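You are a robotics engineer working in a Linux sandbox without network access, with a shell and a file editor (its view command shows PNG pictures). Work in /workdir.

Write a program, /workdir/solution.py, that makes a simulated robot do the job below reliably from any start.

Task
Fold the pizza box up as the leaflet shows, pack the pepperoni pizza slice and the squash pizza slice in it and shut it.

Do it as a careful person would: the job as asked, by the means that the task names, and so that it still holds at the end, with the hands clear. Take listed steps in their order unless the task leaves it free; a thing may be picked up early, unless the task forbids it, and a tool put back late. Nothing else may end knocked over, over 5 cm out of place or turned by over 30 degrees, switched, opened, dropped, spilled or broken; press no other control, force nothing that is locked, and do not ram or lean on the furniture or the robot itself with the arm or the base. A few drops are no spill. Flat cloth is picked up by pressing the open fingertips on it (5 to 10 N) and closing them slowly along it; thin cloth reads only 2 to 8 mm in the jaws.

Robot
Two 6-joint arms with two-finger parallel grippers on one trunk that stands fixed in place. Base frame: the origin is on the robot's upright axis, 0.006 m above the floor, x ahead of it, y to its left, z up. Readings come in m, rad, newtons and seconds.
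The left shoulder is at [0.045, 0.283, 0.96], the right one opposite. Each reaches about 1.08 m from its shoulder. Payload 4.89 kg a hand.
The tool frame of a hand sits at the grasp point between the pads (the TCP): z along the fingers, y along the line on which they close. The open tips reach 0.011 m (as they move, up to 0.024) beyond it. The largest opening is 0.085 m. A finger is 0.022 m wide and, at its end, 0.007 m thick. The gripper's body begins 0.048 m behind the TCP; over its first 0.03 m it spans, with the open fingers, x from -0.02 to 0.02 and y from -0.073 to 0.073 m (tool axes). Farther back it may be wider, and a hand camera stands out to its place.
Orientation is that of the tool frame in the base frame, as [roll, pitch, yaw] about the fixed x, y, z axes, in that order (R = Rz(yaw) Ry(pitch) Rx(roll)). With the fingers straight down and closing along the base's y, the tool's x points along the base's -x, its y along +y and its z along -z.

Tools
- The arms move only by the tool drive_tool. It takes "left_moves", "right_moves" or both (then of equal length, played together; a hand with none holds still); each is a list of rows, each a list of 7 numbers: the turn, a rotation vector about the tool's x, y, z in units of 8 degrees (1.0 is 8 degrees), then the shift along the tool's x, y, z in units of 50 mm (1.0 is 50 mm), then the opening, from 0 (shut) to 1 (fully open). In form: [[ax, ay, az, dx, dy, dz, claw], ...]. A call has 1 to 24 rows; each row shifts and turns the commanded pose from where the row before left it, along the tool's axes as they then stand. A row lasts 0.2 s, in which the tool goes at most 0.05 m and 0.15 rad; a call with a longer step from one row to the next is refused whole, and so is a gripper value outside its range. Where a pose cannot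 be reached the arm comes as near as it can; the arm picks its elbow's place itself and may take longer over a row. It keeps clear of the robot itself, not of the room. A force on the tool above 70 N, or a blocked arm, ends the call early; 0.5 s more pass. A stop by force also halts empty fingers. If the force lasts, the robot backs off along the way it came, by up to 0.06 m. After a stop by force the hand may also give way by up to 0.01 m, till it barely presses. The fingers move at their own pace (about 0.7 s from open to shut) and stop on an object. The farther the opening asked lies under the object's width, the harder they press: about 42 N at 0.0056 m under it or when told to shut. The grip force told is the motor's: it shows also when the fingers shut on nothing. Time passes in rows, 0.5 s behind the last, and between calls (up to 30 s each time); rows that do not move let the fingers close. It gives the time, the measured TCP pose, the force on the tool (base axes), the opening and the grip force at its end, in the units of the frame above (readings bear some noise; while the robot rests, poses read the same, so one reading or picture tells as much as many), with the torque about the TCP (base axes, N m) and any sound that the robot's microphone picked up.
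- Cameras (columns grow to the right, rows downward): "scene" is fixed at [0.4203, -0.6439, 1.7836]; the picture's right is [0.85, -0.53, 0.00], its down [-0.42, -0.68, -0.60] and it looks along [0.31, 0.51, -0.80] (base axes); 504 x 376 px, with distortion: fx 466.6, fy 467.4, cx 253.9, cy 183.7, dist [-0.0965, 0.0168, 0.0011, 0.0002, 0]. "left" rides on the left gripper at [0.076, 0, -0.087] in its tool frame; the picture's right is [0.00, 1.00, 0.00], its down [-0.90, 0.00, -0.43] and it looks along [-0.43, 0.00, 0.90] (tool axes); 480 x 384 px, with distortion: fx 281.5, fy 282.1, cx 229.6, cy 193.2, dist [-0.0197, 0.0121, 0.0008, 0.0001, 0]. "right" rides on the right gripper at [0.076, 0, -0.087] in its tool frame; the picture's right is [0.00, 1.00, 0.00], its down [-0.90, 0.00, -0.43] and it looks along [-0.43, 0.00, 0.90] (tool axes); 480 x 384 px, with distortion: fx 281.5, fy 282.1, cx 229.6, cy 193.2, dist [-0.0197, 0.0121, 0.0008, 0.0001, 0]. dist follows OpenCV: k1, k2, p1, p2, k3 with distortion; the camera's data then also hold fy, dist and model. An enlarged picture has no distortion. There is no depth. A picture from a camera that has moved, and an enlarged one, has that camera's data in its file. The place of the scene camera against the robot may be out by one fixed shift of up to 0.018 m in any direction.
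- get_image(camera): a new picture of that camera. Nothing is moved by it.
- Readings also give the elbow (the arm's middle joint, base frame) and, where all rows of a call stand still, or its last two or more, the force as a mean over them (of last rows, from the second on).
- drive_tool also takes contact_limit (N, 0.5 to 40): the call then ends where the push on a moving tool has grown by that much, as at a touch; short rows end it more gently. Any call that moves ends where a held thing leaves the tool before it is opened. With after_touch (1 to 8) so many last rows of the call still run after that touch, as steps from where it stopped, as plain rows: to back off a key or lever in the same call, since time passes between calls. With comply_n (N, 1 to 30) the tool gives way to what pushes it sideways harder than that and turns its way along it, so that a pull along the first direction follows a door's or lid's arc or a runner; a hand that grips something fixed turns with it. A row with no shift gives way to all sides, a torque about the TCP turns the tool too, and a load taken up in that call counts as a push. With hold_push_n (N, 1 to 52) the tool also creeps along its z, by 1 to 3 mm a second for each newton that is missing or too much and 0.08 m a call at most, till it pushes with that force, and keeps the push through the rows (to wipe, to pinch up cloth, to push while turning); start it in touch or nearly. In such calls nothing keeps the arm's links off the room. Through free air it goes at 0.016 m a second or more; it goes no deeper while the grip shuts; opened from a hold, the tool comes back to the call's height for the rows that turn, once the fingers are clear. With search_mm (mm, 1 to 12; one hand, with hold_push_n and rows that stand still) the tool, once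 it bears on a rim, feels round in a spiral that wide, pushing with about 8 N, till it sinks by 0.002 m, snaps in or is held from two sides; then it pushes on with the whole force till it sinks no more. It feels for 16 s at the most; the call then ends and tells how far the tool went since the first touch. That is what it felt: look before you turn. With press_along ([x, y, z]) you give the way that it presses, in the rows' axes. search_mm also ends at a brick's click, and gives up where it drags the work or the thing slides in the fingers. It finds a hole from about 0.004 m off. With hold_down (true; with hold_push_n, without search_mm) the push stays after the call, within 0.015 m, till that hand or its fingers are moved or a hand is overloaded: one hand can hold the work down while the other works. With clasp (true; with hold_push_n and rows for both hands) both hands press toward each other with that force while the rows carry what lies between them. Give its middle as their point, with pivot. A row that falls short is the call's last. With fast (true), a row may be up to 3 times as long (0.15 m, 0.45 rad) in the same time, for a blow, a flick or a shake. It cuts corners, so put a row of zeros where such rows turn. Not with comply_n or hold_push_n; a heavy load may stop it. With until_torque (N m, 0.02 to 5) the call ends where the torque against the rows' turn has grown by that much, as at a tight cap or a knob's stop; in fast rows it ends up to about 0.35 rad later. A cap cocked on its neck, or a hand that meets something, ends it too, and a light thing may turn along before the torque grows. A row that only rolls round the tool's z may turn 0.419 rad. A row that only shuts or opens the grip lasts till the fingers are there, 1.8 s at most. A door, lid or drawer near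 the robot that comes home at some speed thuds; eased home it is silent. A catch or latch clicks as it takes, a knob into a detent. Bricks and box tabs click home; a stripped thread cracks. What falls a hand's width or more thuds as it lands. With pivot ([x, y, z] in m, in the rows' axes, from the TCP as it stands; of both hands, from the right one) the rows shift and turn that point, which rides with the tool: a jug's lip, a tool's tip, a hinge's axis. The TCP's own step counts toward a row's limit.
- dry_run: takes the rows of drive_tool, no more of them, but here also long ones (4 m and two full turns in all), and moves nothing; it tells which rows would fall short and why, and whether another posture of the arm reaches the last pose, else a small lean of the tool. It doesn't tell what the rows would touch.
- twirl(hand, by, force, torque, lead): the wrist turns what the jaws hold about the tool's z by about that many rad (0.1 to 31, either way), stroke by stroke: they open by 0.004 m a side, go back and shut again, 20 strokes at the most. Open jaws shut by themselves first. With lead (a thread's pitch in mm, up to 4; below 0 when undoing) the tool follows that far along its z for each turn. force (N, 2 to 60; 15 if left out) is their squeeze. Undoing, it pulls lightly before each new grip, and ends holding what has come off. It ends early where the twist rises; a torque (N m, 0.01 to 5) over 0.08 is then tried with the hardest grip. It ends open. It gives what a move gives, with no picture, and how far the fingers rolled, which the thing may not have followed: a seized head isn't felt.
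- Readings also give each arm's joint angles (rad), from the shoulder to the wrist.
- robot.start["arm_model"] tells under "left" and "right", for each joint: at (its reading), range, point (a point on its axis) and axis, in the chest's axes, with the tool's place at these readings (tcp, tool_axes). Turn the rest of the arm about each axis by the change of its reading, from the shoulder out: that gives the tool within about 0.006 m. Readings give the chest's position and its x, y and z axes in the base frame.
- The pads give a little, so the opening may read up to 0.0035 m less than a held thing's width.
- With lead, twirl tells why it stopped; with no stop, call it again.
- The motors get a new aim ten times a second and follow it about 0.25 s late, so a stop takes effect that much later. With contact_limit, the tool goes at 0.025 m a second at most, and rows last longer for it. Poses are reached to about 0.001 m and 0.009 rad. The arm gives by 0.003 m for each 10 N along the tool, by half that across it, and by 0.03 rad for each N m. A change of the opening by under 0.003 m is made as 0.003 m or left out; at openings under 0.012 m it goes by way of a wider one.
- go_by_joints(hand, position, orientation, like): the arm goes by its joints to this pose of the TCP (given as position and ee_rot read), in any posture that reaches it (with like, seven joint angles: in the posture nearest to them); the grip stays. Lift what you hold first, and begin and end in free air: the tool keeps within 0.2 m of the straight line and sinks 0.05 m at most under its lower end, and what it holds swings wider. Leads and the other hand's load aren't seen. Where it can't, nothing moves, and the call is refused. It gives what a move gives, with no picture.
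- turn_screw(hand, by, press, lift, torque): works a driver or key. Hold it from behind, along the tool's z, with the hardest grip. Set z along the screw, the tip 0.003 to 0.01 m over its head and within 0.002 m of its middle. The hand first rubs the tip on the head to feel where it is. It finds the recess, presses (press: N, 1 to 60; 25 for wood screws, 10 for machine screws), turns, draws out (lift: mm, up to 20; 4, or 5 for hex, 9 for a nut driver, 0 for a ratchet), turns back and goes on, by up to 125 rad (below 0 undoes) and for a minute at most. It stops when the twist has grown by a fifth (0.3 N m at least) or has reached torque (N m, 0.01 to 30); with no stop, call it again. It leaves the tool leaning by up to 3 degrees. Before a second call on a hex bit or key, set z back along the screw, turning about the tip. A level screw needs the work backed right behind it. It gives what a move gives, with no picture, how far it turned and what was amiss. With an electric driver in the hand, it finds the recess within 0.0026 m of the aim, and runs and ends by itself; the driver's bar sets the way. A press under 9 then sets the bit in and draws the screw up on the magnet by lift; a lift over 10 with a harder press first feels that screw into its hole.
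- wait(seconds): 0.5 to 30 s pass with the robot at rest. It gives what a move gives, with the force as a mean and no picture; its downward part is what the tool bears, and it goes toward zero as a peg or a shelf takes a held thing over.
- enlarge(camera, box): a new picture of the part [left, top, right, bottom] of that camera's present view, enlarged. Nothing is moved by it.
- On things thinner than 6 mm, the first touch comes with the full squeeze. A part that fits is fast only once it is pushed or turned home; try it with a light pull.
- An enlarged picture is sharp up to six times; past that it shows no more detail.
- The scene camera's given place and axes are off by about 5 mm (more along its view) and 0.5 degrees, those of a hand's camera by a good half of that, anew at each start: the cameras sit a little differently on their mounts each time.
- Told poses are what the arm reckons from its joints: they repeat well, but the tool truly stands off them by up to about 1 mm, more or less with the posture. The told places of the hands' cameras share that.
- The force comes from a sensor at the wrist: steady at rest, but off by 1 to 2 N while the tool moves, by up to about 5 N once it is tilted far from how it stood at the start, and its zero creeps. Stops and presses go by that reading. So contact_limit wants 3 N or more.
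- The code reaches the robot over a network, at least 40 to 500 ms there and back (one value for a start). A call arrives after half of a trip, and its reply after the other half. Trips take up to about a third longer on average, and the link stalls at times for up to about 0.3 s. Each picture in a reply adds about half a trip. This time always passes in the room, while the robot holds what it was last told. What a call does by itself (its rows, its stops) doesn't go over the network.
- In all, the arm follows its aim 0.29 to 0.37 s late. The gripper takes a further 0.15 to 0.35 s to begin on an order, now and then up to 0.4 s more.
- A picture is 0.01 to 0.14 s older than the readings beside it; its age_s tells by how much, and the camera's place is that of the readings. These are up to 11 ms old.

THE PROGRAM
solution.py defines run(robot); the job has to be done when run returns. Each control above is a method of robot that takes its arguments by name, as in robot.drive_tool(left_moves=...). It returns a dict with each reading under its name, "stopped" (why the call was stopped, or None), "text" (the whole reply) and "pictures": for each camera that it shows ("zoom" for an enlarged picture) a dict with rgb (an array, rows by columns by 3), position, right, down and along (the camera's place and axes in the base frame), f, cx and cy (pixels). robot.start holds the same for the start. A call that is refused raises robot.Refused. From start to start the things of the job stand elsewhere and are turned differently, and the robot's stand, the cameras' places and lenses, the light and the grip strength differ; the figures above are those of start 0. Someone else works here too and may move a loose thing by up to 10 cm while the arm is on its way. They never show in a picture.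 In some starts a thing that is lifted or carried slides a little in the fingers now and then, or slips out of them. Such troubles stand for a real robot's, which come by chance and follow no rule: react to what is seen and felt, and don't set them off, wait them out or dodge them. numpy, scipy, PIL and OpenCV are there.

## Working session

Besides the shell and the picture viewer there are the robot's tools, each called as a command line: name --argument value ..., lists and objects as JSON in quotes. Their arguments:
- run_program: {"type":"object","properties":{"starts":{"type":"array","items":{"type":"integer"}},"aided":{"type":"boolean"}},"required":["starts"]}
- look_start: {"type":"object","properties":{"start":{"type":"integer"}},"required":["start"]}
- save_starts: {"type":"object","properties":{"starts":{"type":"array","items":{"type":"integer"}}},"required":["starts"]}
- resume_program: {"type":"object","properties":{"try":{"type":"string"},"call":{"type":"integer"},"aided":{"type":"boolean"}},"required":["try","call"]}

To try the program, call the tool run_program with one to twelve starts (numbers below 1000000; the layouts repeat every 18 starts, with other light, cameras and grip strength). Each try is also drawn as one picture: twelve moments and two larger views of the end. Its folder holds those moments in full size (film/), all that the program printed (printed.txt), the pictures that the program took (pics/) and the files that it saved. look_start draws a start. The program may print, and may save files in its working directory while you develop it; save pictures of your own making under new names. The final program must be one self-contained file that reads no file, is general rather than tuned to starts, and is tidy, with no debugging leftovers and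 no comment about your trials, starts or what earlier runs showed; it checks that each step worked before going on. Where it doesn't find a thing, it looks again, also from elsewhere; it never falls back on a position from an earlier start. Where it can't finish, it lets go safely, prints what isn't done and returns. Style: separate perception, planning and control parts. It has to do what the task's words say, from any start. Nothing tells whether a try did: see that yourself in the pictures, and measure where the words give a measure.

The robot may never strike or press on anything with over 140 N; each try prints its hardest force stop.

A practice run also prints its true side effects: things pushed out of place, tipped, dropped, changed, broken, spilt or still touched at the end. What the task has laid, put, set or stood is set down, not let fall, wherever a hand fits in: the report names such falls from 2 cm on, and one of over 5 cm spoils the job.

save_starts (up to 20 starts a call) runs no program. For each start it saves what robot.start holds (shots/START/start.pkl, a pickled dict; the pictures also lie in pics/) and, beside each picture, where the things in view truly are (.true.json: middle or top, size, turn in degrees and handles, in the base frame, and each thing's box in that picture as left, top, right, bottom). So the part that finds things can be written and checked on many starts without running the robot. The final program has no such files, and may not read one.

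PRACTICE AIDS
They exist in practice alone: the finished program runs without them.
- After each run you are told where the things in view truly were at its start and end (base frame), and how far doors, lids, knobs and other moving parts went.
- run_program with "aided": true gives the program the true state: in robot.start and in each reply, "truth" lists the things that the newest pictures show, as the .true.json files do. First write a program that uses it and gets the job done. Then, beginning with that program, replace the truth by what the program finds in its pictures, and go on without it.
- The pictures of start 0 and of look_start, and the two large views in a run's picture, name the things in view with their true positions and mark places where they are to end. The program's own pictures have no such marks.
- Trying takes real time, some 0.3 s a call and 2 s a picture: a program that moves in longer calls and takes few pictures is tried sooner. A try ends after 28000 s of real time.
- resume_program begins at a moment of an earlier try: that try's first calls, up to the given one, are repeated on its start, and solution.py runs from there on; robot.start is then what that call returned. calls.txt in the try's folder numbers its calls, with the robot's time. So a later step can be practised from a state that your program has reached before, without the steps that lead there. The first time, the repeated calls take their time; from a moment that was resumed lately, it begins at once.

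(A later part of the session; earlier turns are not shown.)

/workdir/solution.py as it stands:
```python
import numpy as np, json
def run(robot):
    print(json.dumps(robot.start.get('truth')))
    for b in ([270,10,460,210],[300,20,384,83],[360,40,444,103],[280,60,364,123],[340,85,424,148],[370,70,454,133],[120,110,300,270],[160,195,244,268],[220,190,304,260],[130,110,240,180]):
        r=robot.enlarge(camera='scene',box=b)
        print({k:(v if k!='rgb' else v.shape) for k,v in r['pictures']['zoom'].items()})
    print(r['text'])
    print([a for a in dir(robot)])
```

run_program --starts '[15]' --aided true

```text
start 15: the program ran to its end; ended at 3 s after 10 calls; force stops 0; side effects: none; picture: runs/002_start15/film.png
truly, at the start (base frame, m): pizza box middle [0.741, 0.014, 0.743], turned 16.0 degrees; pepperoni pizza slice middle [0.863, -0.304, 0.762], turned -86.0 degrees; pizza box inside top [0.74, 0.015, 0.745], turned 16.0 degrees; squash pizza slice middle [0.963, -0.305, 0.762], turned -93.0 degrees; pizza box left back ear middle [0.603, 0.095, 0.743], turned to 0.0 degrees (shut 90.0, open 0.0); pizza box left lid wing middle [0.582, 0.207, 0.743], turned to 0.0 degrees (shut 90.0, open 0.0); pizza box left side middle [0.634, -0.016, 0.743], turned to 0.0 degrees (shut 90.0, open 0.0); pizza box back wall middle [0.709, 0.125, 0.743], turned to -0.0 degrees (shut 90.0, open 0.0); pizza box lid middle [0.679, 0.232, 0.743], turned to 0.0 degrees (shut 90.0, open 0.0); pizza box lid flap middle [0.651, 0.334, 0.743], turned to 0.0 degrees (shut 90.0, open 0.0); pizza box left front ear middle [0.666, -0.129, 0.743], turned to -0.0 degrees (shut 90.0, open 0.0); pizza box right back ear middle [0.816, 0.155, 0.743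], turned to 0.0 degrees (shut 90.0, open 0.0); pizza box right lid wing middle [0.775, 0.262, 0.743], turned to 0.0 degrees (shut 90.0, open 0.0); pizza box right side middle [0.847, 0.044, 0.743], turned to 0.0 degrees (shut 90.0, open 0.0); pizza box front wall middle [0.772, -0.098, 0.743], turned to -0.0 degrees (shut 90.0, open 0.0); pizza box inner wall middle [0.787, -0.15, 0.743], turned to 0.0 degrees (shut 90.0, open 0.0)
truly, at the end (base frame, m): pizza box middle [0.741, 0.014, 0.743], turned 16.0 degrees; pepperoni pizza slice middle [0.863, -0.304, 0.762], turned -86.0 degrees; pizza box inside top [0.74, 0.015, 0.745], turned 16.0 degrees; squash pizza slice middle [0.963, -0.305, 0.762], turned -93.0 degrees; pizza box left back ear middle [0.603, 0.095, 0.743], turned to 0.0 degrees (shut 90.0, open 0.0); pizza box left lid wing middle [0.582, 0.207, 0.743], turned to 0.0 degrees (shut 90.0, open 0.0); pizza box left side middle [0.634, -0.016, 0.743], turned to 0.0 degrees (shut 90.0, open 0.0); pizza box back wall middle [0.709, 0.125, 0.743], turned to -0.0 degrees (shut 90.0, open 0.0); pizza box lid middle [0.679, 0.232, 0.743], turned to 0.0 degrees (shut 90.0, open 0.0); pizza box lid flap middle [0.651, 0.334, 0.743], turned to 0.0 degrees (shut 90.0, open 0.0); pizza box left front ear middle [0.666, -0.129, 0.743], turned to -0.0 degrees (shut 90.0, open 0.0); pizza box right back ear middle [0.816, 0.155, 0.743], turned to 0.0 degrees (shut 90.0, open 0.0); pizza box right lid wing middle [0.775, 0.262, 0.743], turned to 0.0 degrees (shut 90.0, open 0.0); pizza box right side middle [0.847, 0.044, 0.743], turned to 0.0 degrees (shut 90.0, open 0.0); pizza box front wall middle [0.772, -0.098, 0.743], turned to -0.0 degrees (shut 90.0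, open 0.0); pizza box inner wall middle [0.787, -0.15, 0.743], turned to 0.0 degrees (shut 90.0, open 0.0)
truly, parts that move: pizza box left back ear turns from 90 (shut) to 0 (open) degrees: 0 at the start, 0 to 0 on the way, 0 at the end; pizza box left lid wing turns from 90 (shut) to 0 (open) degrees: 0 at the start, 0 to 0 on the way, 0 at the end; pizza box left side turns from 90 (shut) to 0 (open) degrees: 0 at the start, 0 to 0 on the way, 0 at the end; pizza box back wall turns from 90 (shut) to 0 (open) degrees: -0 at the start, -0 to -0 on the way, -0 at the end; pizza box lid turns from 90 (shut) to 0 (open) degrees: 0 at the start, 0 to 0 on the way, 0 at the end; pizza box lid flap turns from 90 (shut) to 0 (open) degrees: 0 at the start, 0 to 0 on the way, 0 at the end; pizza box left front ear turns from 90 (shut) to 0 (open) degrees: -0 at the start, -0 to -0 on the way, -0 at the end; pizza box right back ear turns from 90 (shut) to 0 (open) degrees: 0 at the start, 0 to 0 on the way, 0 at the end
02, -0.609 , -0.7807]), 'along': array([ 0.1751,  0.7608, -0.6249]), 'f': 2441.3, 'cx': -603.5, 'cy': 835.7, 'age_s': 0.123, 'rgb': (376, 504, 3)}
{'position': array([ 0.6722, -0.7389,  1.3763]), 'right': array([ 0.9745, -0.2243,  0.    ]), 'down': array([-0.1402, -0.609 , -0.7807]), 'along': array([ 0.1751,  0.7608, -0.6249]), 'f': 2519.8, 'cx': -149.9, 'cy': 730.5, 'age_s': 0.115, 'rgb': (376, 504, 3)}
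{'position': array([ 0.6722, -0.7389,  1.3763]), 'right': array([ 0.9745, -0.2243,  0.    ]), 'down': array([-0.1402, -0.609 , -0.7807]), 'along': array([ 0.1751,  0.7608, -0.6249]), 'f': 2500.3, 'cx': -500.1, 'cy': 582.6, 'age_s': 0.08, 'rgb': (376, 504, 3)}
{'position': array([ 0.6722, -0.7389,  1.3763]), 'right': array([ 0.9745, -0.2243,  0.    ]), 'down': array([-0.1402, -0.609 , -0.7807]), 'along': array([ 0.1751,  0.7608, -0.6249]), 'f': 2456.4, 'cx': -665.2, 'cy': 665.3, 'age_s': 0.092, 'rgb': (376, 504, 3)}
{'position': array([ 0.6722, -0.7389,  1.3763]), 'right': array([ 0.9745, -0.2243,  0.    ]), 'down': array([-0.1402, -0.609 , -0.7807]), 'along': array([ 0.1751,  0.7608, -0.6249]), 'f': 1006.6, 'cx': 355.9, 'cy': 173.4, 'age_s': 0.094, 'rgb': (376, 504, 3)}
{'position': array([ 0.6722, -0.7389,  1.3763]), 'right': array([ 0.9745, -0.2243,  0.    ]), 'down': array([-0.1402, -0.609 , -0.7807]), 'along': array([ 0.1751,  0.7608, -0.6249]), 'f': 2214.4, 'cx': 519.4, 'cy': -57.7, 'age_s': 0.087, 'rgb': (376, 504, 3)}
{'position': array([ 0.6722, -0.7389,  1.3763]), 'right': array([ 0.9745, -0.2243,  0.    ]), 'down': array([-0.1402, -0.609 , -0.7807]), 'along': array([ 0.1751,  0.7608, -0.6249]), 'f': 2320.9, 'cx': 208.0, 'cy': -34.0, 'age_s': 0.069, 'rgb': (376, 504, 3)}
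{'position': array([ 0.6722, -0.7389,  1.3763]), 'right': array([ 0.9745, -0.2243,  0.    ]), 'down': array([-0.1402, -0.609 , -0.7807]), 'along': array([ 0.1751,  0.7608, -0.6249]), 'f': 1956.7, 'cx': 566.9, 'cy': 365.0, 'age_s': 0.071, 'rgb': (376, 504, 3)}
4.52 times; it has an f, cx and cy of its own
['Refused', '__class__', '__copy__', '__deepcopy__', '__delattr__', '__dict__', '__dir__', '__doc__', '__eq__', '__firstlineno__', '__format__', '__ge__', '__getattr__', '__getattribute__', '__getstate__', '__gt__', '__hash__', '__init__', '__init_subclass__', '__le__', '__lt__', '__module__', '__ne__', '__new__', '__reduce__', '__reduce_ex__', '__repr__', '__setattr__', '__sizeof__', '__static_attributes__', '__str__', '__subclasshook__', '__weakref__', '_answer', '_n', 'start']
```

```bash
cd /workdir; ls -R runs/002_start15 | head -60; head -1 runs/002_start15/printed.txt | cut -c1-6000; cat > mont.py <<'E'
import sys, cv2, numpy as np
def mont(files, out, cols=3, size=None):
    ims=[cv2.imread(f) if isinstance(f,str) else f for f in files]
    h=max(i.shape[0] for i in ims); w=max(i.shape[1] for i in ims)
    ims=[cv2.copyMakeBorder(i,0,h-i.shape[0],0,w-i.shape[1],cv2.BORDER_CONSTANT) for i in ims]
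    for i,f in zip(ims,files):
        if isinstance(f,str): cv2.putText(i,f.split('/')[-1][:-4],(3,14),0,0.5,(0,255,255),1)
    if size: ims=[cv2.resize(i,None,fx=size,fy=size,interpolation=cv2.INTER_AREA) for i in ims]
    while len(ims)%cols: ims.append(np.zeros_like(ims[0]))
    cv2.imwrite(out,np.vstack([np.hstack(ims[r:r+cols]) for r in range(0,len(ims),cols)]))
if __name__=='__main__':
    mont(sys.argv[4:],sys.argv[1],int(sys.argv[2]),float(sys.argv[3]))
E
python3 mont.py v/a.png 3 1 $(ls runs/002_start15/pics/*zoom*.png | head -6); python3 mont.py v/b.png 2 1 $(ls runs/002_start15/pics/*zoom*.png | tail -4)
```

```text
runs/002_start15:
calls.txt
film
film.png
pics
printed.txt
solution.py

runs/002_start15/film:
00_0s.png
01_0s.png
02_0s.png
03_0s.png
04_0s.png
05_0s.png
06_3s.png
07_3s.png
08_3s.png
09_3s.png
10_3s.png
11_3s.png

runs/002_start15/pics:
000_left.json
000_left.png
000_right.json
000_right.png
000_scene.json
000_scene.png
001_zoom.json
001_zoom.png
002_zoom.json
002_zoom.png
003_zoom.json
003_zoom.png
004_zoom.json
004_zoom.png
005_zoom.json
005_zoom.png
006_zoom.json
006_zoom.png
007_zoom.json
007_zoom.png
008_zoom.json
008_zoom.png
009_zoom.json
009_zoom.png
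010_zoom.json
010_zoom.png
[{"name": "pizza box", "centre": [0.741, 0.014, 0.743], "size": [0.173, 0.183, 0.003], "yaw": 16.0, "tilt": 0, "foot_top_z": [0.742, 0.745]}, {"name": "pepperoni pizza slice", "centre": [0.863, -0.304, 0.762], "size": [0.125, 0.054, 0.02], "yaw": -86.0, "tilt": 0, "foot_top_z": [0.752, 0.771]}, {"name": "pizza box inside", "top": [0.74, 0.015, 0.745], "size": [0.146, 0.146], "yaw": 16.0}, {"name": "squash pizza slice", "centre": [0.963, -0.305, 0.762], "size": [0.125, 0.054, 0.02], "yaw": -93.0, "tilt": 0, "foot_top_z": [0.752, 0.771]}, {"name": "pizza box left back ear", "centre": [0.603, 0.095, 0.743], "handles": [[0.607, 0.117, 0.743]], "moves": "turns", "axis": [0.96, 0.27, 0.0], "pivot": [0.61, 0.069, 0.743], "now": 0.0, "shut_open": [90.0, 0.0]}, {"name": "pizza box left lid wing", "centre": [0.582, 0.207, 0.743], "handles": [[0.566, 0.214, 0.743]], "moves": "turns", "axis": [-0.27, 0.96, 0.0], "pivot": [0.6, 0.209, 0.743], "now": 0.0, "shut_open": [90.0, 0.0]}, {"name": "pizza box left side", "centre": [0.634, -0.016, 0.743], "moves": "turns", "axis": [-0.27, 0.96, 0.0], "pivot": [0.657, -0.01, 0.743], "now": 0.0, "shut_open": [90.0, 0.0]}, {"name": "pizza box back wall", "centre": [0.709, 0.125, 0.743], "moves": "turns", "axis": [0.96, 0.27, 0.0], "pivot": [0.716, 0.102, 0.743], "now": -0.0, "shut_open": [90.0, 0.0]}, {"name": "pizza box lid", "centre": [0.679, 0.232, 0.743], "moves": "turns", "axis": [0.96, 0.27, 0.0], "pivot": [0.703, 0.148, 0.743], "now": 0.0, "shut_open": [90.0, 0.0]}, {"name": "pizza box lid flap", "centre": [0.651, 0.334, 0.743], "handles": [[0.647, 0.346, 0.743]], "moves": "turns", "axis": [0.96, 0.27, 0.0], "pivot": [0.656, 0.315, 0.743], "now": 0.0, "shut_open": [90.0, 0.0]}, {"name": "pizza box left front ear",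 "centre": [0.666, -0.129, 0.743], "handles": [[0.682, -0.148, 0.743]], "moves": "turns", "axis": [-0.96, -0.27, 0.0], "pivot": [0.657, -0.101, 0.743], "now": -0.0, "shut_open": [90.0, 0.0]}, {"name": "pizza box right back ear", "centre": [0.816, 0.155, 0.743], "handles": [[0.806, 0.173, 0.743]], "moves": "turns", "axis": [0.96, 0.27, 0.0], "pivot": [0.824, 0.129, 0.743], "now": 0.0, "shut_open": [90.0, 0.0]}, {"name": "pizza box right lid wing", "centre": [0.775, 0.262, 0.743], "handles": [[0.785, 0.276, 0.743]], "moves": "turns", "axis": [0.27, -0.96, 0.0], "pivot": [0.758, 0.254, 0.743], "now": 0.0, "shut_open": [90.0, 0.0]}, {"name": "pizza box right side", "centre": [0.847, 0.044, 0.743], "moves": "turns", "axis": [0.27, -0.96, 0.0], "pivot": [0.824, 0.037, 0.743], "now": 0.0, "shut_open": [90.0, 0.0]}, {"name": "pizza box front wall", "centre": [0.772, -0.098, 0.743], "moves": "turns", "axis": [-0.96, -0.27, 0.0], "pivot": [0.765, -0.074, 0.743], "now": -0.0, "shut_open": [90.0, 0.0]}, {"name": "pizza box inner wall", "centre": [0.787, -0.15, 0.743], "handles": [[0.791, -0.165, 0.743]], "moves": "turns", "axis": [-0.96, -0.27, 0.0], "pivot": [0.78, -0.127, 0.743], "now": 0.0, "shut_open": [90.0, 0.0]}]
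```

View /workdir/v/a.png

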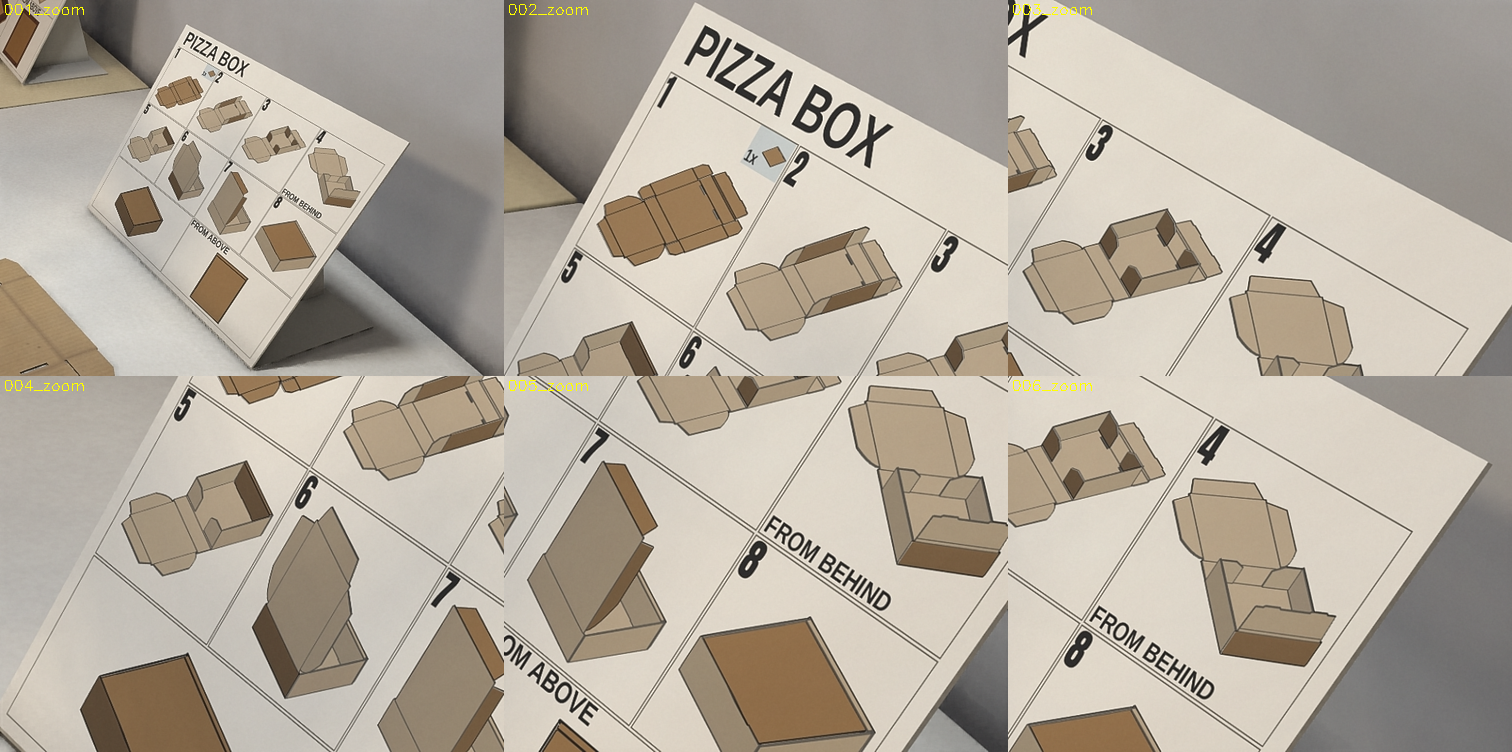

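View /workdir/v/b.png

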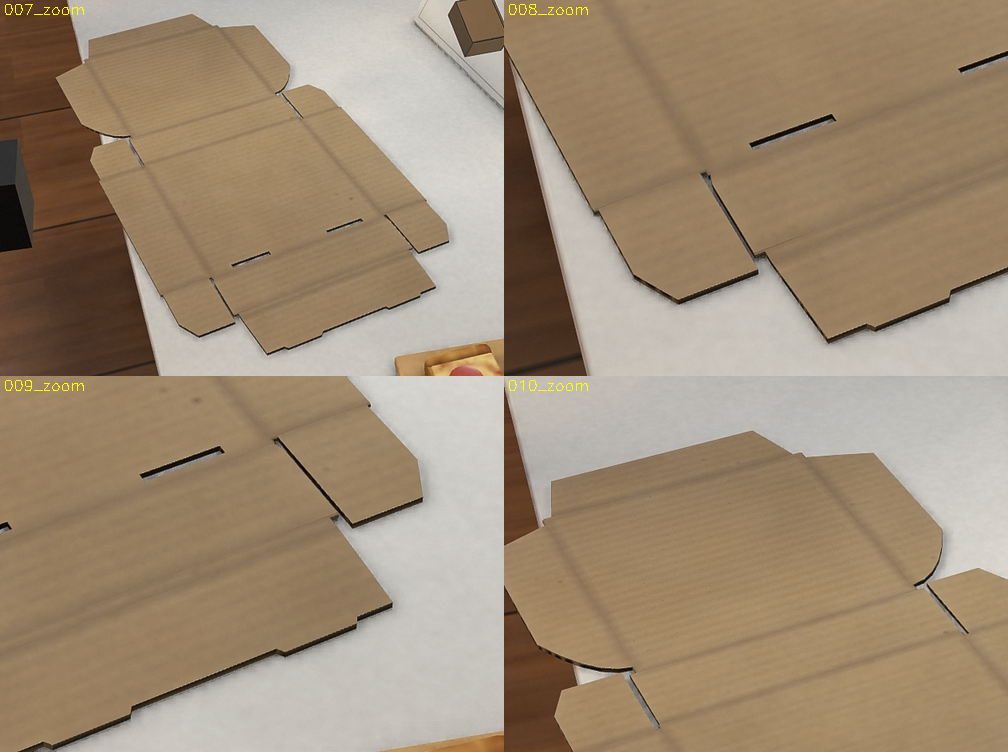

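```bash
cd /workdir; python3 -c "import mujoco" ; python3 -c "import matplotlib"; python3 --version; which gcc g++ cc; python3 - <<'E'
import json,numpy as np,collections
acc=collections.defaultdict(list)
for i in range(18):
    th={}
    for c in ['scene','left','right']:
        for t in json.load(open(f'shots/{i}/pics/000_{c}.true.json'))['things']: th[t['name']]=t
    b=th['pizza box']; c=np.array(b['centre']); 
    a=np.radians(b['yaw'])
    if 'pizza box lid' in th:
        d=np.array(th['pizza box lid']['centre'])-c; a=np.arctan2(-d[0],d[1])
    R=np.array([[np.cos(a),-np.sin(a),0],[np.sin(a),np.cos(a),0],[0,0,1]])
    for n,t in th.items():
        if 'pivot' in t:
            acc[n].append(np.r_[(np.array(t['pivot'])-c)@R,(np.array(t['centre'])-c)@R,np.array(t['axis'])@R/1000])
    if 'serving board' in th: print(th['serving board'])
np.set_printoptions(precision=1,suppress=True,linewidth=200)
for n,v in sorted(acc.items()): print(n,len(v),np.mean(v,0)*1000)
E
```

```text
Python 3.13.15
{'name': 'serving board', 'centre': [0.805, -0.279, 0.738], 'size': [0.16, 0.2, 0.01], 'yaw': 42.0, 'tilt': 0, 'foot_top_z': [0.733, 0.743], 'box': [139, 198, 276, 310]}
{'name': 'serving board', 'centre': [0.854, -0.289, 0.75], 'size': [0.16, 0.2, 0.01], 'yaw': 108.0, 'tilt': 0, 'foot_top_z': [0.745, 0.755], 'box': [145, 223, 266, 327]}
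{'name': 'serving board', 'centre': [0.911, -0.403, 0.748], 'size': [0.16, 0.2, 0.01], 'yaw': -25.0, 'tilt': 0, 'foot_top_z': [0.743, 0.753], 'box': [166, 214, 312, 321]}
{'name': 'serving board', 'centre': [0.81, -0.403, 0.741], 'size': [0.16, 0.2, 0.01], 'yaw': -128.0, 'tilt': 0, 'foot_top_z': [0.736, 0.746], 'box': [168, 197, 301, 309]}
{'name': 'serving board', 'centre': [0.872, -0.309, 0.745], 'size': [0.16, 0.2, 0.01], 'yaw': -119.0, 'tilt': 0, 'foot_top_z': [0.74, 0.75], 'box': [168, 191, 319, 322]}
{'name': 'serving board', 'centre': [0.75, -0.394, 0.747], 'size': [0.16, 0.2, 0.01], 'yaw': 48.0, 'tilt': 0, 'foot_top_z': [0.742, 0.752], 'box': [119, 114, 270, 257]}
pizza box back wall 18 [ -0.   91.6   0.   -0.  115.8   0.    1.    0.    0. ]
pizza box front wall 14 [  -0.2  -91.4    0.    -0.  -115.7    0.    -1.    -0.     0. ]
pizza box inner wall 11 [   0.1 -146.5    0.    -0.  -170.3    0.    -1.    -0.     0. ]
pizza box left back ear 17 [-111.2   88.2    0.  -110.4  115.3    0.     1.     0.     0. ]
pizza box left front ear 16 [-111.2  -88.1    0.  -110.5 -117.5    0.    -1.    -0.     0. ]
pizza box left lid wing 17 [ -82.1  226.5    0.  -100.7  229.5    0.    -0.     1.     0. ]
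pizza box left side 18 [ -86.5   -0.1    0.  -110.7    0.     0.    -0.     1.     0. ]
pizza box lid 16 [  0.  139.4   0.   -0.  226.3   0.    1.    0.    0. ]
pizza box lid flap 12 [  0.1 312.7   0.    0.1 332.3   0.    1.   -0.    0. ]
pizza box right back ear 10 [111.3  88.2   0.  110.5 115.1   0.    1.    0.    0. ]
pizza box right front ear 2 [ 111.5  -88.5    0.   111.1 -117.5    0.    -1.    -0.     0. ]
pizza box right lid wing 11 [ 82.2 226.3   0.  100.9 229.3   0.    0.   -1.    0. ]
pizza box right side 8 [ 86.2  -0.1   0.  110.5  -0.1   0.    0.   -1.    0. ]
pizza box wall top 13 [   0.1 -139.6    0.     0.  -143.3    0.    -1.    -0.     0. ]Traceback (most recent call last):
  File "<string>", line 1, in <module>
    import matplotlib
ModuleNotFoundError: No module named 'matplotlib'
which: no gcc in (/usr/local/sbin:/usr/local/bin:/usr/sbin:/usr/bin:/sbin:/bin)
which: no g++ in (/usr/local/sbin:/usr/local/bin:/usr/sbin:/usr/bin:/sbin:/bin)
which: no cc in (/usr/local/sbin:/usr/local/bin:/usr/sbin:/usr/bin:/sbin:/bin)
```

```bash
cd /workdir; mkdir -p dev; cat > dev/lib.py <<'E'
import numpy as np, json, cv2
from scipy.spatial.transform import Rotation as Rot
np.set_printoptions(precision=4, suppress=True, linewidth=200)
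rad=np.radians
def unit(v): v=np.asarray(v,float); return v/np.linalg.norm(v)
def rot(axis,deg): return Rot.from_rotvec(unit(axis)*rad(deg)).as_matrix()
X,Y,Z=np.eye(3)
def frame(z,x):
    z=unit(z); x=np.asarray(x,float); x=unit(x-z*(x@z)); return np.column_stack([x,np.cross(z,x),z])
def tip_len(op):
    # reach of the tips beyond the TCP
    L=0.057; s=(op/2-0.0027)
    return 0.024-(L-np.sqrt(L*L-s*s))*0.013/(L-np.sqrt(L*L-0.0398**2))
class Bot:
    def __init__(s,robot):
        s.r=robot; s.last=robot.start; s.cmd={}; s.op={}; s.truth={}
        for h in ('left','right'):
            s.sync(h); s.op[h]=min(0.085,s.last[h+'_opening'])
            if s.op[h]<0.002: s.op[h]=0
        s.note(robot.start)
    def note(s,r):
        if 'left_position' in r: s.last=r
        for t in r.get('truth') or []: s.truth[t['name'].replace('pizza box ','')]=dict(t,t=r.get('clock'))
        return r
    def meas(s,h): return np.array(s.last[h+'_position']),Rot.from_euler('xyz',s.last[h+'_ee_rot']).as_matrix()
    def force(s,h): return np.array(s.last[h+'_contact_force'])
    def sync(s,h): s.cmd[h]=s.meas(h)
    def rows(s,paths,step=0.045,turn=0.14):
        n=max(len(p) for p in paths.values()); cur={h:(*s.cmd[h],s.op[h]) for h in paths}; out=[]
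        for i in range(n):
            tg={}
            for h,p in paths.items():
                w=p[min(i,len(p)-1)]; tg[h]=(np.asarray(w[0],float),w[1],w[2] if len(w)>2 and w[2] is not None else cur[h][2])
            k=1
            for h in paths:
                k=max(k,int(np.ceil(np.linalg.norm(tg[h][0]-cur[h][0])/step)),int(np.ceil(Rot.from_matrix(cur[h][1].T@tg[h][1]).magnitude()/turn)))
            a=dict(cur)
            for j in range(1,k+1):
                row={}
                for h in paths:
                    p=a[h][0]+(tg[h][0]-a[h][0])*j/k
                    R=a[h][1]@Rot.from_rotvec(Rot.from_matrix(a[h][1].T@tg[h][1]).as_rotvec()*j/k).as_matrix()
                    row[h]=([*(Rot.from_matrix(cur[h][1].T@R).as_rotvec()/rad(8)),*(cur[h][1].T@(p-cur[h][0])/0.05),min(1,max(0,tg[h][2]/0.085))],p,R,tg[h][2])
                    cur[h]=(p,R,tg[h][2])
                out.append(row)
        return out
    def move(s,left=None,right=None,step=0.045,turn=0.14,**kw):
        paths={h:(p if isinstance(p,list) else [p]) for h,p in (('left',left),('right',right)) if p is not None}
        rows=s.rows(paths,step,turn)
        for i in range(0,len(rows),24):
            ch=rows[i:i+24]
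            r=s.note(s.r.drive_tool(**{h+'_moves':[[float(v) for v in c[h][0]] for c in ch] for h in paths},**kw))
            for h in paths: s.cmd[h]=ch[-1][h][1:3]; s.op[h]=ch[-1][h][3]
            if r['stopped']:
                print('STOP',r['stopped'])
                for h in paths: s.sync(h)
                break
        for h in paths:
            e=s.meas(h)[0]-s.cmd[h][0]
            if np.linalg.norm(e)>0.006: print('OFF',h,e, r['text'][:300])
        return r
    def dry(s,left=None,right=None):
        paths={h:(p if isinstance(p,list) else [p]) for h,p in (('left',left),('right',right)) if p is not None}
        rows=s.rows(paths,1,3)
        return s.r.dry_run(**{h+'_moves':[[float(v) for v in c[h][0]] for c in rows] for h in paths})
    def pic(s,c='scene'): return s.note(s.r.get_image(camera=c))['pictures'][c]
    def zoom(s,P,half,cam=None):
        c=s.scene; d=np.asarray(P)-c['position']; z=d@c['along']
        u=c['cx']+c['f']*(d@c['right'])/z; v=c['cy']+c['f']*(d@c['down'])/z; w=c['f']*half/z
        return s.note(s.r.enlarge(camera='scene',box=[int(max(0,u-w)),int(max(0,v-.75*w)),int(min(504,u+w)),int(min(376,v+.75*w))]))
    def boxframe(s):
        b=s.truth['pizza box']; c=np.array(b['centre']); return c,rot(Z,b['yaw'])
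    def rep(s,tag=''):
        ab={'left side':'LS','right side':'RS','left front ear':'LF','right front ear':'RF','left back ear':'LB','right back ear':'RB','front wall':'FW','wall top':'WT','inner wall':'IW','back wall':'BW','lid':'LD','left lid wing':'LW','right lid wing':'RW','lid flap':'FL'}
        b=s.truth.get('pizza box',{})
        print(tag,' '.join(f"{v}{s.truth[k]['now']:.0f}" for k,v in ab.items() if k in s.truth and s.truth[k]['t']==b['t'] and abs(s.truth[k]['now'])>0.5),'|',b.get('centre'),b.get('yaw'),b.get('tilt'),'| FL',s.force('left'),'FR',s.force('right'))
E
cat > build.sh <<'E'
#!/bin/bash
cd /workdir; cat dev/lib.py "$@" > solution.py; python3 -m py_compile solution.py
E
chmod +x build.sh
cat > dev/e1.py <<'E'
def run(robot):
    b=Bot(robot); b.scene=robot.start['pictures']['scene']
    c,B=b.boxframe(); W=lambda x,y,z:c+B@np.array([x,y,z])
    # look
    R=B@frame(rot(Y,25.4)@-Z,-X)
    for y in (-0.05,0.22):
        p=W(0,y,0.28)-R@np.array([0.076,0,-0.087])
        r=b.move(left=(p,R,0.085)); print(r['text'],list(r.keys()),list(r['pictures'])); print(p)
        b.pic('left')
    RR=B@frame(rot(X,30)@-Z,-Y)
    RL=B@frame(rot(Y,-10)@-Z,Y)
    op=0.04
    def L(x,y,z,R=RL):
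        sg=-np.sign(R[:,1]@B[:,0])
        return (W(x,y,z)-R@np.array([0,sg*op/2,tip_len(op)]),R,op)
    b.move(left=L(-0.142,0.03,0.03),right=(W(0.03,-0.04,0.03)-RR[:,2]*0.024,RR,0))
    b.rep('above')
    r=b.move(right=(W(0.03,-0.04,-0.005)-RR[:,2]*0.024,RR,0),contact_limit=8,step=0.003); print(r['text'])
    r=b.move(left=L(-0.142,0.03,-0.01),contact_limit=3,step=0.003); print(r['text'])
    b.rep('touch'); print(L(-0.142,0.03,0)[0],b.meas('left')[0])
    b.pic('left'); b.zoom(W(-0.05,0,0.03),0.15)
    z0=b.meas('left')[0][2]-L(-0.142,0.03,0)[0][2]+0.0012
    b.move(left=L(-0.142,0.03,z0)); b.rep('up')
    for x in (-0.137,-0.135,-0.134,-0.133):
        b.move(left=L(x,0.03,z0)); b.rep(f'x {x}')
    for a in (5,10,20,30,45,60,75,90):
        rr=0.0465 if a<25 else 0.044 if a<50 else 0.04
        b.move(left=L(-0.0865-rr*np.cos(rad(a))-0.0015*np.sin(rad(a)),0.03,z0+rr*np.sin(rad(a))),step=0.004); b.rep(f'a {a}')
    b.zoom(W(-0.05,0,0.03),0.15); b.pic('left')
    for a in (80,70,60,45,30):
        b.move(left=L(-0.0865-rr*np.cos(rad(a))-0.0015*np.sin(rad(a)),0.03,z0+rr*np.sin(rad(a))),step=0.004); b.rep(f'a {a}')
    b.move(left=L(-0.13,0.03,0.08)); b.rep('off')
    b.zoom(W(-0.05,0,0.03),0.15)
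E
./build.sh dev/e1.py
```

```text
(no output)
```

run_program --starts '[9]' --aided true

```text
start 9: the program ran to its end; ended at 40 s after 31 calls; force stops 0; side effects: pizza box is still touched; picture: runs/003_start9/film.png
truly, at the start (base frame, m): pizza box middle [0.777, -0.021, 0.745], turned -3.0 degrees; pepperoni pizza slice middle [0.956, -0.338, 0.763], turned 164.0 degrees; pizza box inside top [0.777, -0.019, 0.746], turned -3.0 degrees; squash pizza slice middle [0.923, -0.433, 0.763], turned 157.0 degrees; pizza box left back ear middle [0.672, 0.1, 0.745], turned to 0.0 degrees (shut 90.0, open 0.0); pizza box left side middle [0.666, -0.015, 0.745], turned to 0.0 degrees (shut 90.0, open 0.0); pizza box back wall middle [0.783, 0.095, 0.745], turned to -0.0 degrees (shut 90.0, open 0.0); pizza box left lid wing middle [0.687, 0.214, 0.745], turned to 0.0 degrees (shut 90.0, open 0.0); pizza box lid middle [0.788, 0.205, 0.745], turned to 0.0 degrees (shut 90.0, open 0.0); pizza box left front ear middle [0.661, -0.132, 0.745], turned to -0.0 degrees (shut 90.0, open 0.0); pizza box front wall middle [0.771, -0.136, 0.745], turned to -0.0 degrees (shut 90.0, open 0.0); pizza box right back ear middle [0.893, 0.089, 0.745], turned to 0.0 degrees (shut 90.0, open 0.0); pizza box right side middle [0.887, -0.026, 0.745], turned to 0.0 degrees (shut 90.0, open 0.0); pizza box wall top middle [0.77, -0.164, 0.745], turned to -0.0 degrees (shut 90.0, open 0.0); pizza box right lid wing middle [0.889, 0.204, 0.745], turned to 0.0 degrees (shut 90.0, open 0.0); pizza box lid flap middle [0.793, 0.311, 0.745], turned to 0.0 degrees (shut 90.0, open 0.0)
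truly, at the end (base frame, m): pizza box middle [0.777, -0.021, 0.745], turned -3.0 degrees; pepperoni pizza slice middle [0.956, -0.338, 0.763], turned 164.0 degrees; pizza box inside top [0.777, -0.019, 0.746], turned -3.0 degrees; squash pizza slice middle [0.923, -0.433, 0.763], turned 157.0 degrees; pizza box front wall middle [0.772, -0.136, 0.745], turned to 0.0 degrees (shut 90.0, open 0.0); pizza box wall top middle [0.77, -0.164, 0.745], turned to -0.0 degrees (shut 90.0, open 0.0); pizza box right side middle [0.888, -0.026, 0.745], turned to 0.0 degrees (shut 90.0, open 0.0); pizza box right front ear middle [0.882, -0.143, 0.745], turned to 0.0 degrees (shut 90.0, open 0.0); pizza box inner wall middle [0.769, -0.19, 0.745], turned to -0.0 degrees (shut 90.0, open 0.0); pizza box left back ear middle [0.672, 0.1, 0.745], turned to 0.0 degrees (shut 90.0, open 0.0); pizza box left side middle [0.667, -0.015, 0.745], turned to 0.0 degrees (shut 90.0, open 0.0); pizza box left front ear middle [0.661, -0.133, 0.745], turned to 0.0 degrees (shut 90.0, open 0.0); pizza box back wall middle [0.783, 0.095, 0.745], turned to 0.0 degrees (shut 90.0, open 0.0); pizza box right back ear middle [0.893, 0.089, 0.745], turned to 0.0 degrees (shut 90.0, open 0.0); pizza box left lid wing middle [0.688, 0.214, 0.745], turned to 0.0 degrees (shut 90.0, open 0.0); pizza box lid middle [0.788, 0.205, 0.745], turned to -0.0 degrees (shut 90.0, open 0.0)
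truly, parts that move: pizza box left back ear turns from 90 (shut) to 0 (open) degrees: 0 at the start, 0 to 0 on the way, 0 at the end; pizza box left side turns from 90 (shut) to 0 (open) degrees: 0 at the start, 0 to 0 on the way, 0 at the end; pizza box back wall turns from 90 (shut) to 0 (open) degrees: -0 at the start, -0 to -0 on the way, 0 at the end; pizza box left lid wing turns from 90 (shut) to 0 (open) degrees: 0 at the start, 0 to 0 on the way, 0 at the end; pizza box lid turns from 90 (shut) to 0 (open) degrees: 0 at the start, 0 to 0 on the way, -0 at the end; pizza box left front ear turns from 90 (shut) to 0 (open) degrees: -0 at the start, -0 to -0 on the way, 0 at the end; pizza box front wall turns from 90 (shut) to 0 (open) degrees: -0 at the start, -0 to -0 on the way, 0 at the end; pizza box right back ear turns from 90 (shut) to 0 (open) degrees: 0 at the start, 0 to 0 on the way, 0 at the end
0.2]
OFF left [-0.0363  0.0432  0.0072] clock: 33.6
left_position: [0.6634, 0.0563, 0.8085]
left_ee_rot: [2.824, -0.002, 1.536]
left_contact_force: [-0.7, 0.1, 0.2]
left_wrist_torque: [-0.04, -0.07, 0.02]
left_opening: 0.0403
left_grasp_force: 0.1
left_joint angles: [0.389, 0.663, 0.0, 1.724, 2.686, 1.682, -1.234]
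left_elbow: [0.2991, 0.3
a 80  | [0.777, -0.021, 0.745] -3.0 0 | FL [-0.7  0.1  0.2] FR [ 0.2 -1.1  0.4]
OFF left [-0.0366  0.0428  0.0057] clock: 34.8
left_position: [0.6564, 0.0562, 0.8052]
left_ee_rot: [2.824, -0.003, 1.536]
left_contact_force: [-0.4, -0.1, 0.2]
left_wrist_torque: [0.01, -0.03, 0.02]
left_opening: 0.0403
left_grasp_force: 0.0
left_joint angles: [0.394, 0.66, 0.0, 1.744, 2.702, 1.682, -1.229]
left_elbow: [0.2979, 0.31
a 70  | [0.777, -0.021, 0.745] -3.0 0 | FL [-0.4 -0.1  0.2] FR [ 0.3 -1.3  0.3]
OFF left [-0.0353  0.0428  0.0049] clock: 36.0
left_position: [0.6515, 0.0566, 0.8014]
left_ee_rot: [2.824, -0.002, 1.536]
left_contact_force: [-0.9, 0.1, -0.1]
left_wrist_torque: [-0.03, -0.12, 0.01]
left_opening: 0.0403
left_grasp_force: 0.1
left_joint angles: [0.396, 0.66, 0.0, 1.759, 2.716, 1.684, -1.227]
left_elbow: [0.297, 0.31
a 60  | [0.777, -0.021, 0.745] -3.0 0 | FL [-0.9  0.1 -0.1] FR [ 0.  -1.2  0.5]
OFF left [-0.0343  0.0425  0.0041] clock: 37.4
left_position: [0.6445, 0.0567, 0.7943]
left_ee_rot: [2.824, -0.003, 1.536]
left_contact_force: [-0.4, 0.2, 0.4]
left_wrist_torque: [-0.06, -0.02, 0.0]
left_opening: 0.0403
left_grasp_force: 0.1
left_joint angles: [0.401, 0.663, 0.0, 1.778, 2.738, 1.684, -1.222]
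left_elbow: [0.298, 0.311
a 45  | [0.777, -0.021, 0.745] -3.0 0 | FL [-0.4  0.2  0.4] FR [ 0.3 -1.2  0.5]
OFF left [-0.0335  0.0426  0.003 ] clock: 38.8
left_position: [0.6392, 0.0571, 0.7849]
left_ee_rot: [2.824, -0.002, 1.536]
left_contact_force: [-0.7, 0.4, 0.5]
left_wrist_torque: [-0.06, -0.06, 0.01]
left_opening: 0.0403
left_grasp_force: 0.0
left_joint angles: [0.403, 0.674, 0.0, 1.796, 2.766, 1.686, -1.22]
left_elbow: [0.3008, 0.30
a 30  | [0.777, -0.021, 0.745] -3.0 0 | FL [-0.7  0.4  0.5] FR [-0.1 -1.3  0.7]
OFF left [-0.0435  0.0428  0.001 ] clock: 40.0
left_position: [0.6211, 0.0577, 0.851]
left_ee_rot: [2.824, -0.002, 1.536]
left_contact_force: [-1.0, 0.7, -0.1]
left_wrist_torque: [-0.11, -0.13, -0.01]
left_opening: 0.0403
left_grasp_force: 0.1
left_joint angles: [0.415, 0.529, 0.0, 1.819, 2.644, 1.689, -1.21]
left_elbow: [0.2542, 0.3
off  | [0.777, -0.021, 0.745] -3.0 0 | FL [-1.   0.7 -0.1] FR [ 0.3 -1.2  0.1]
```

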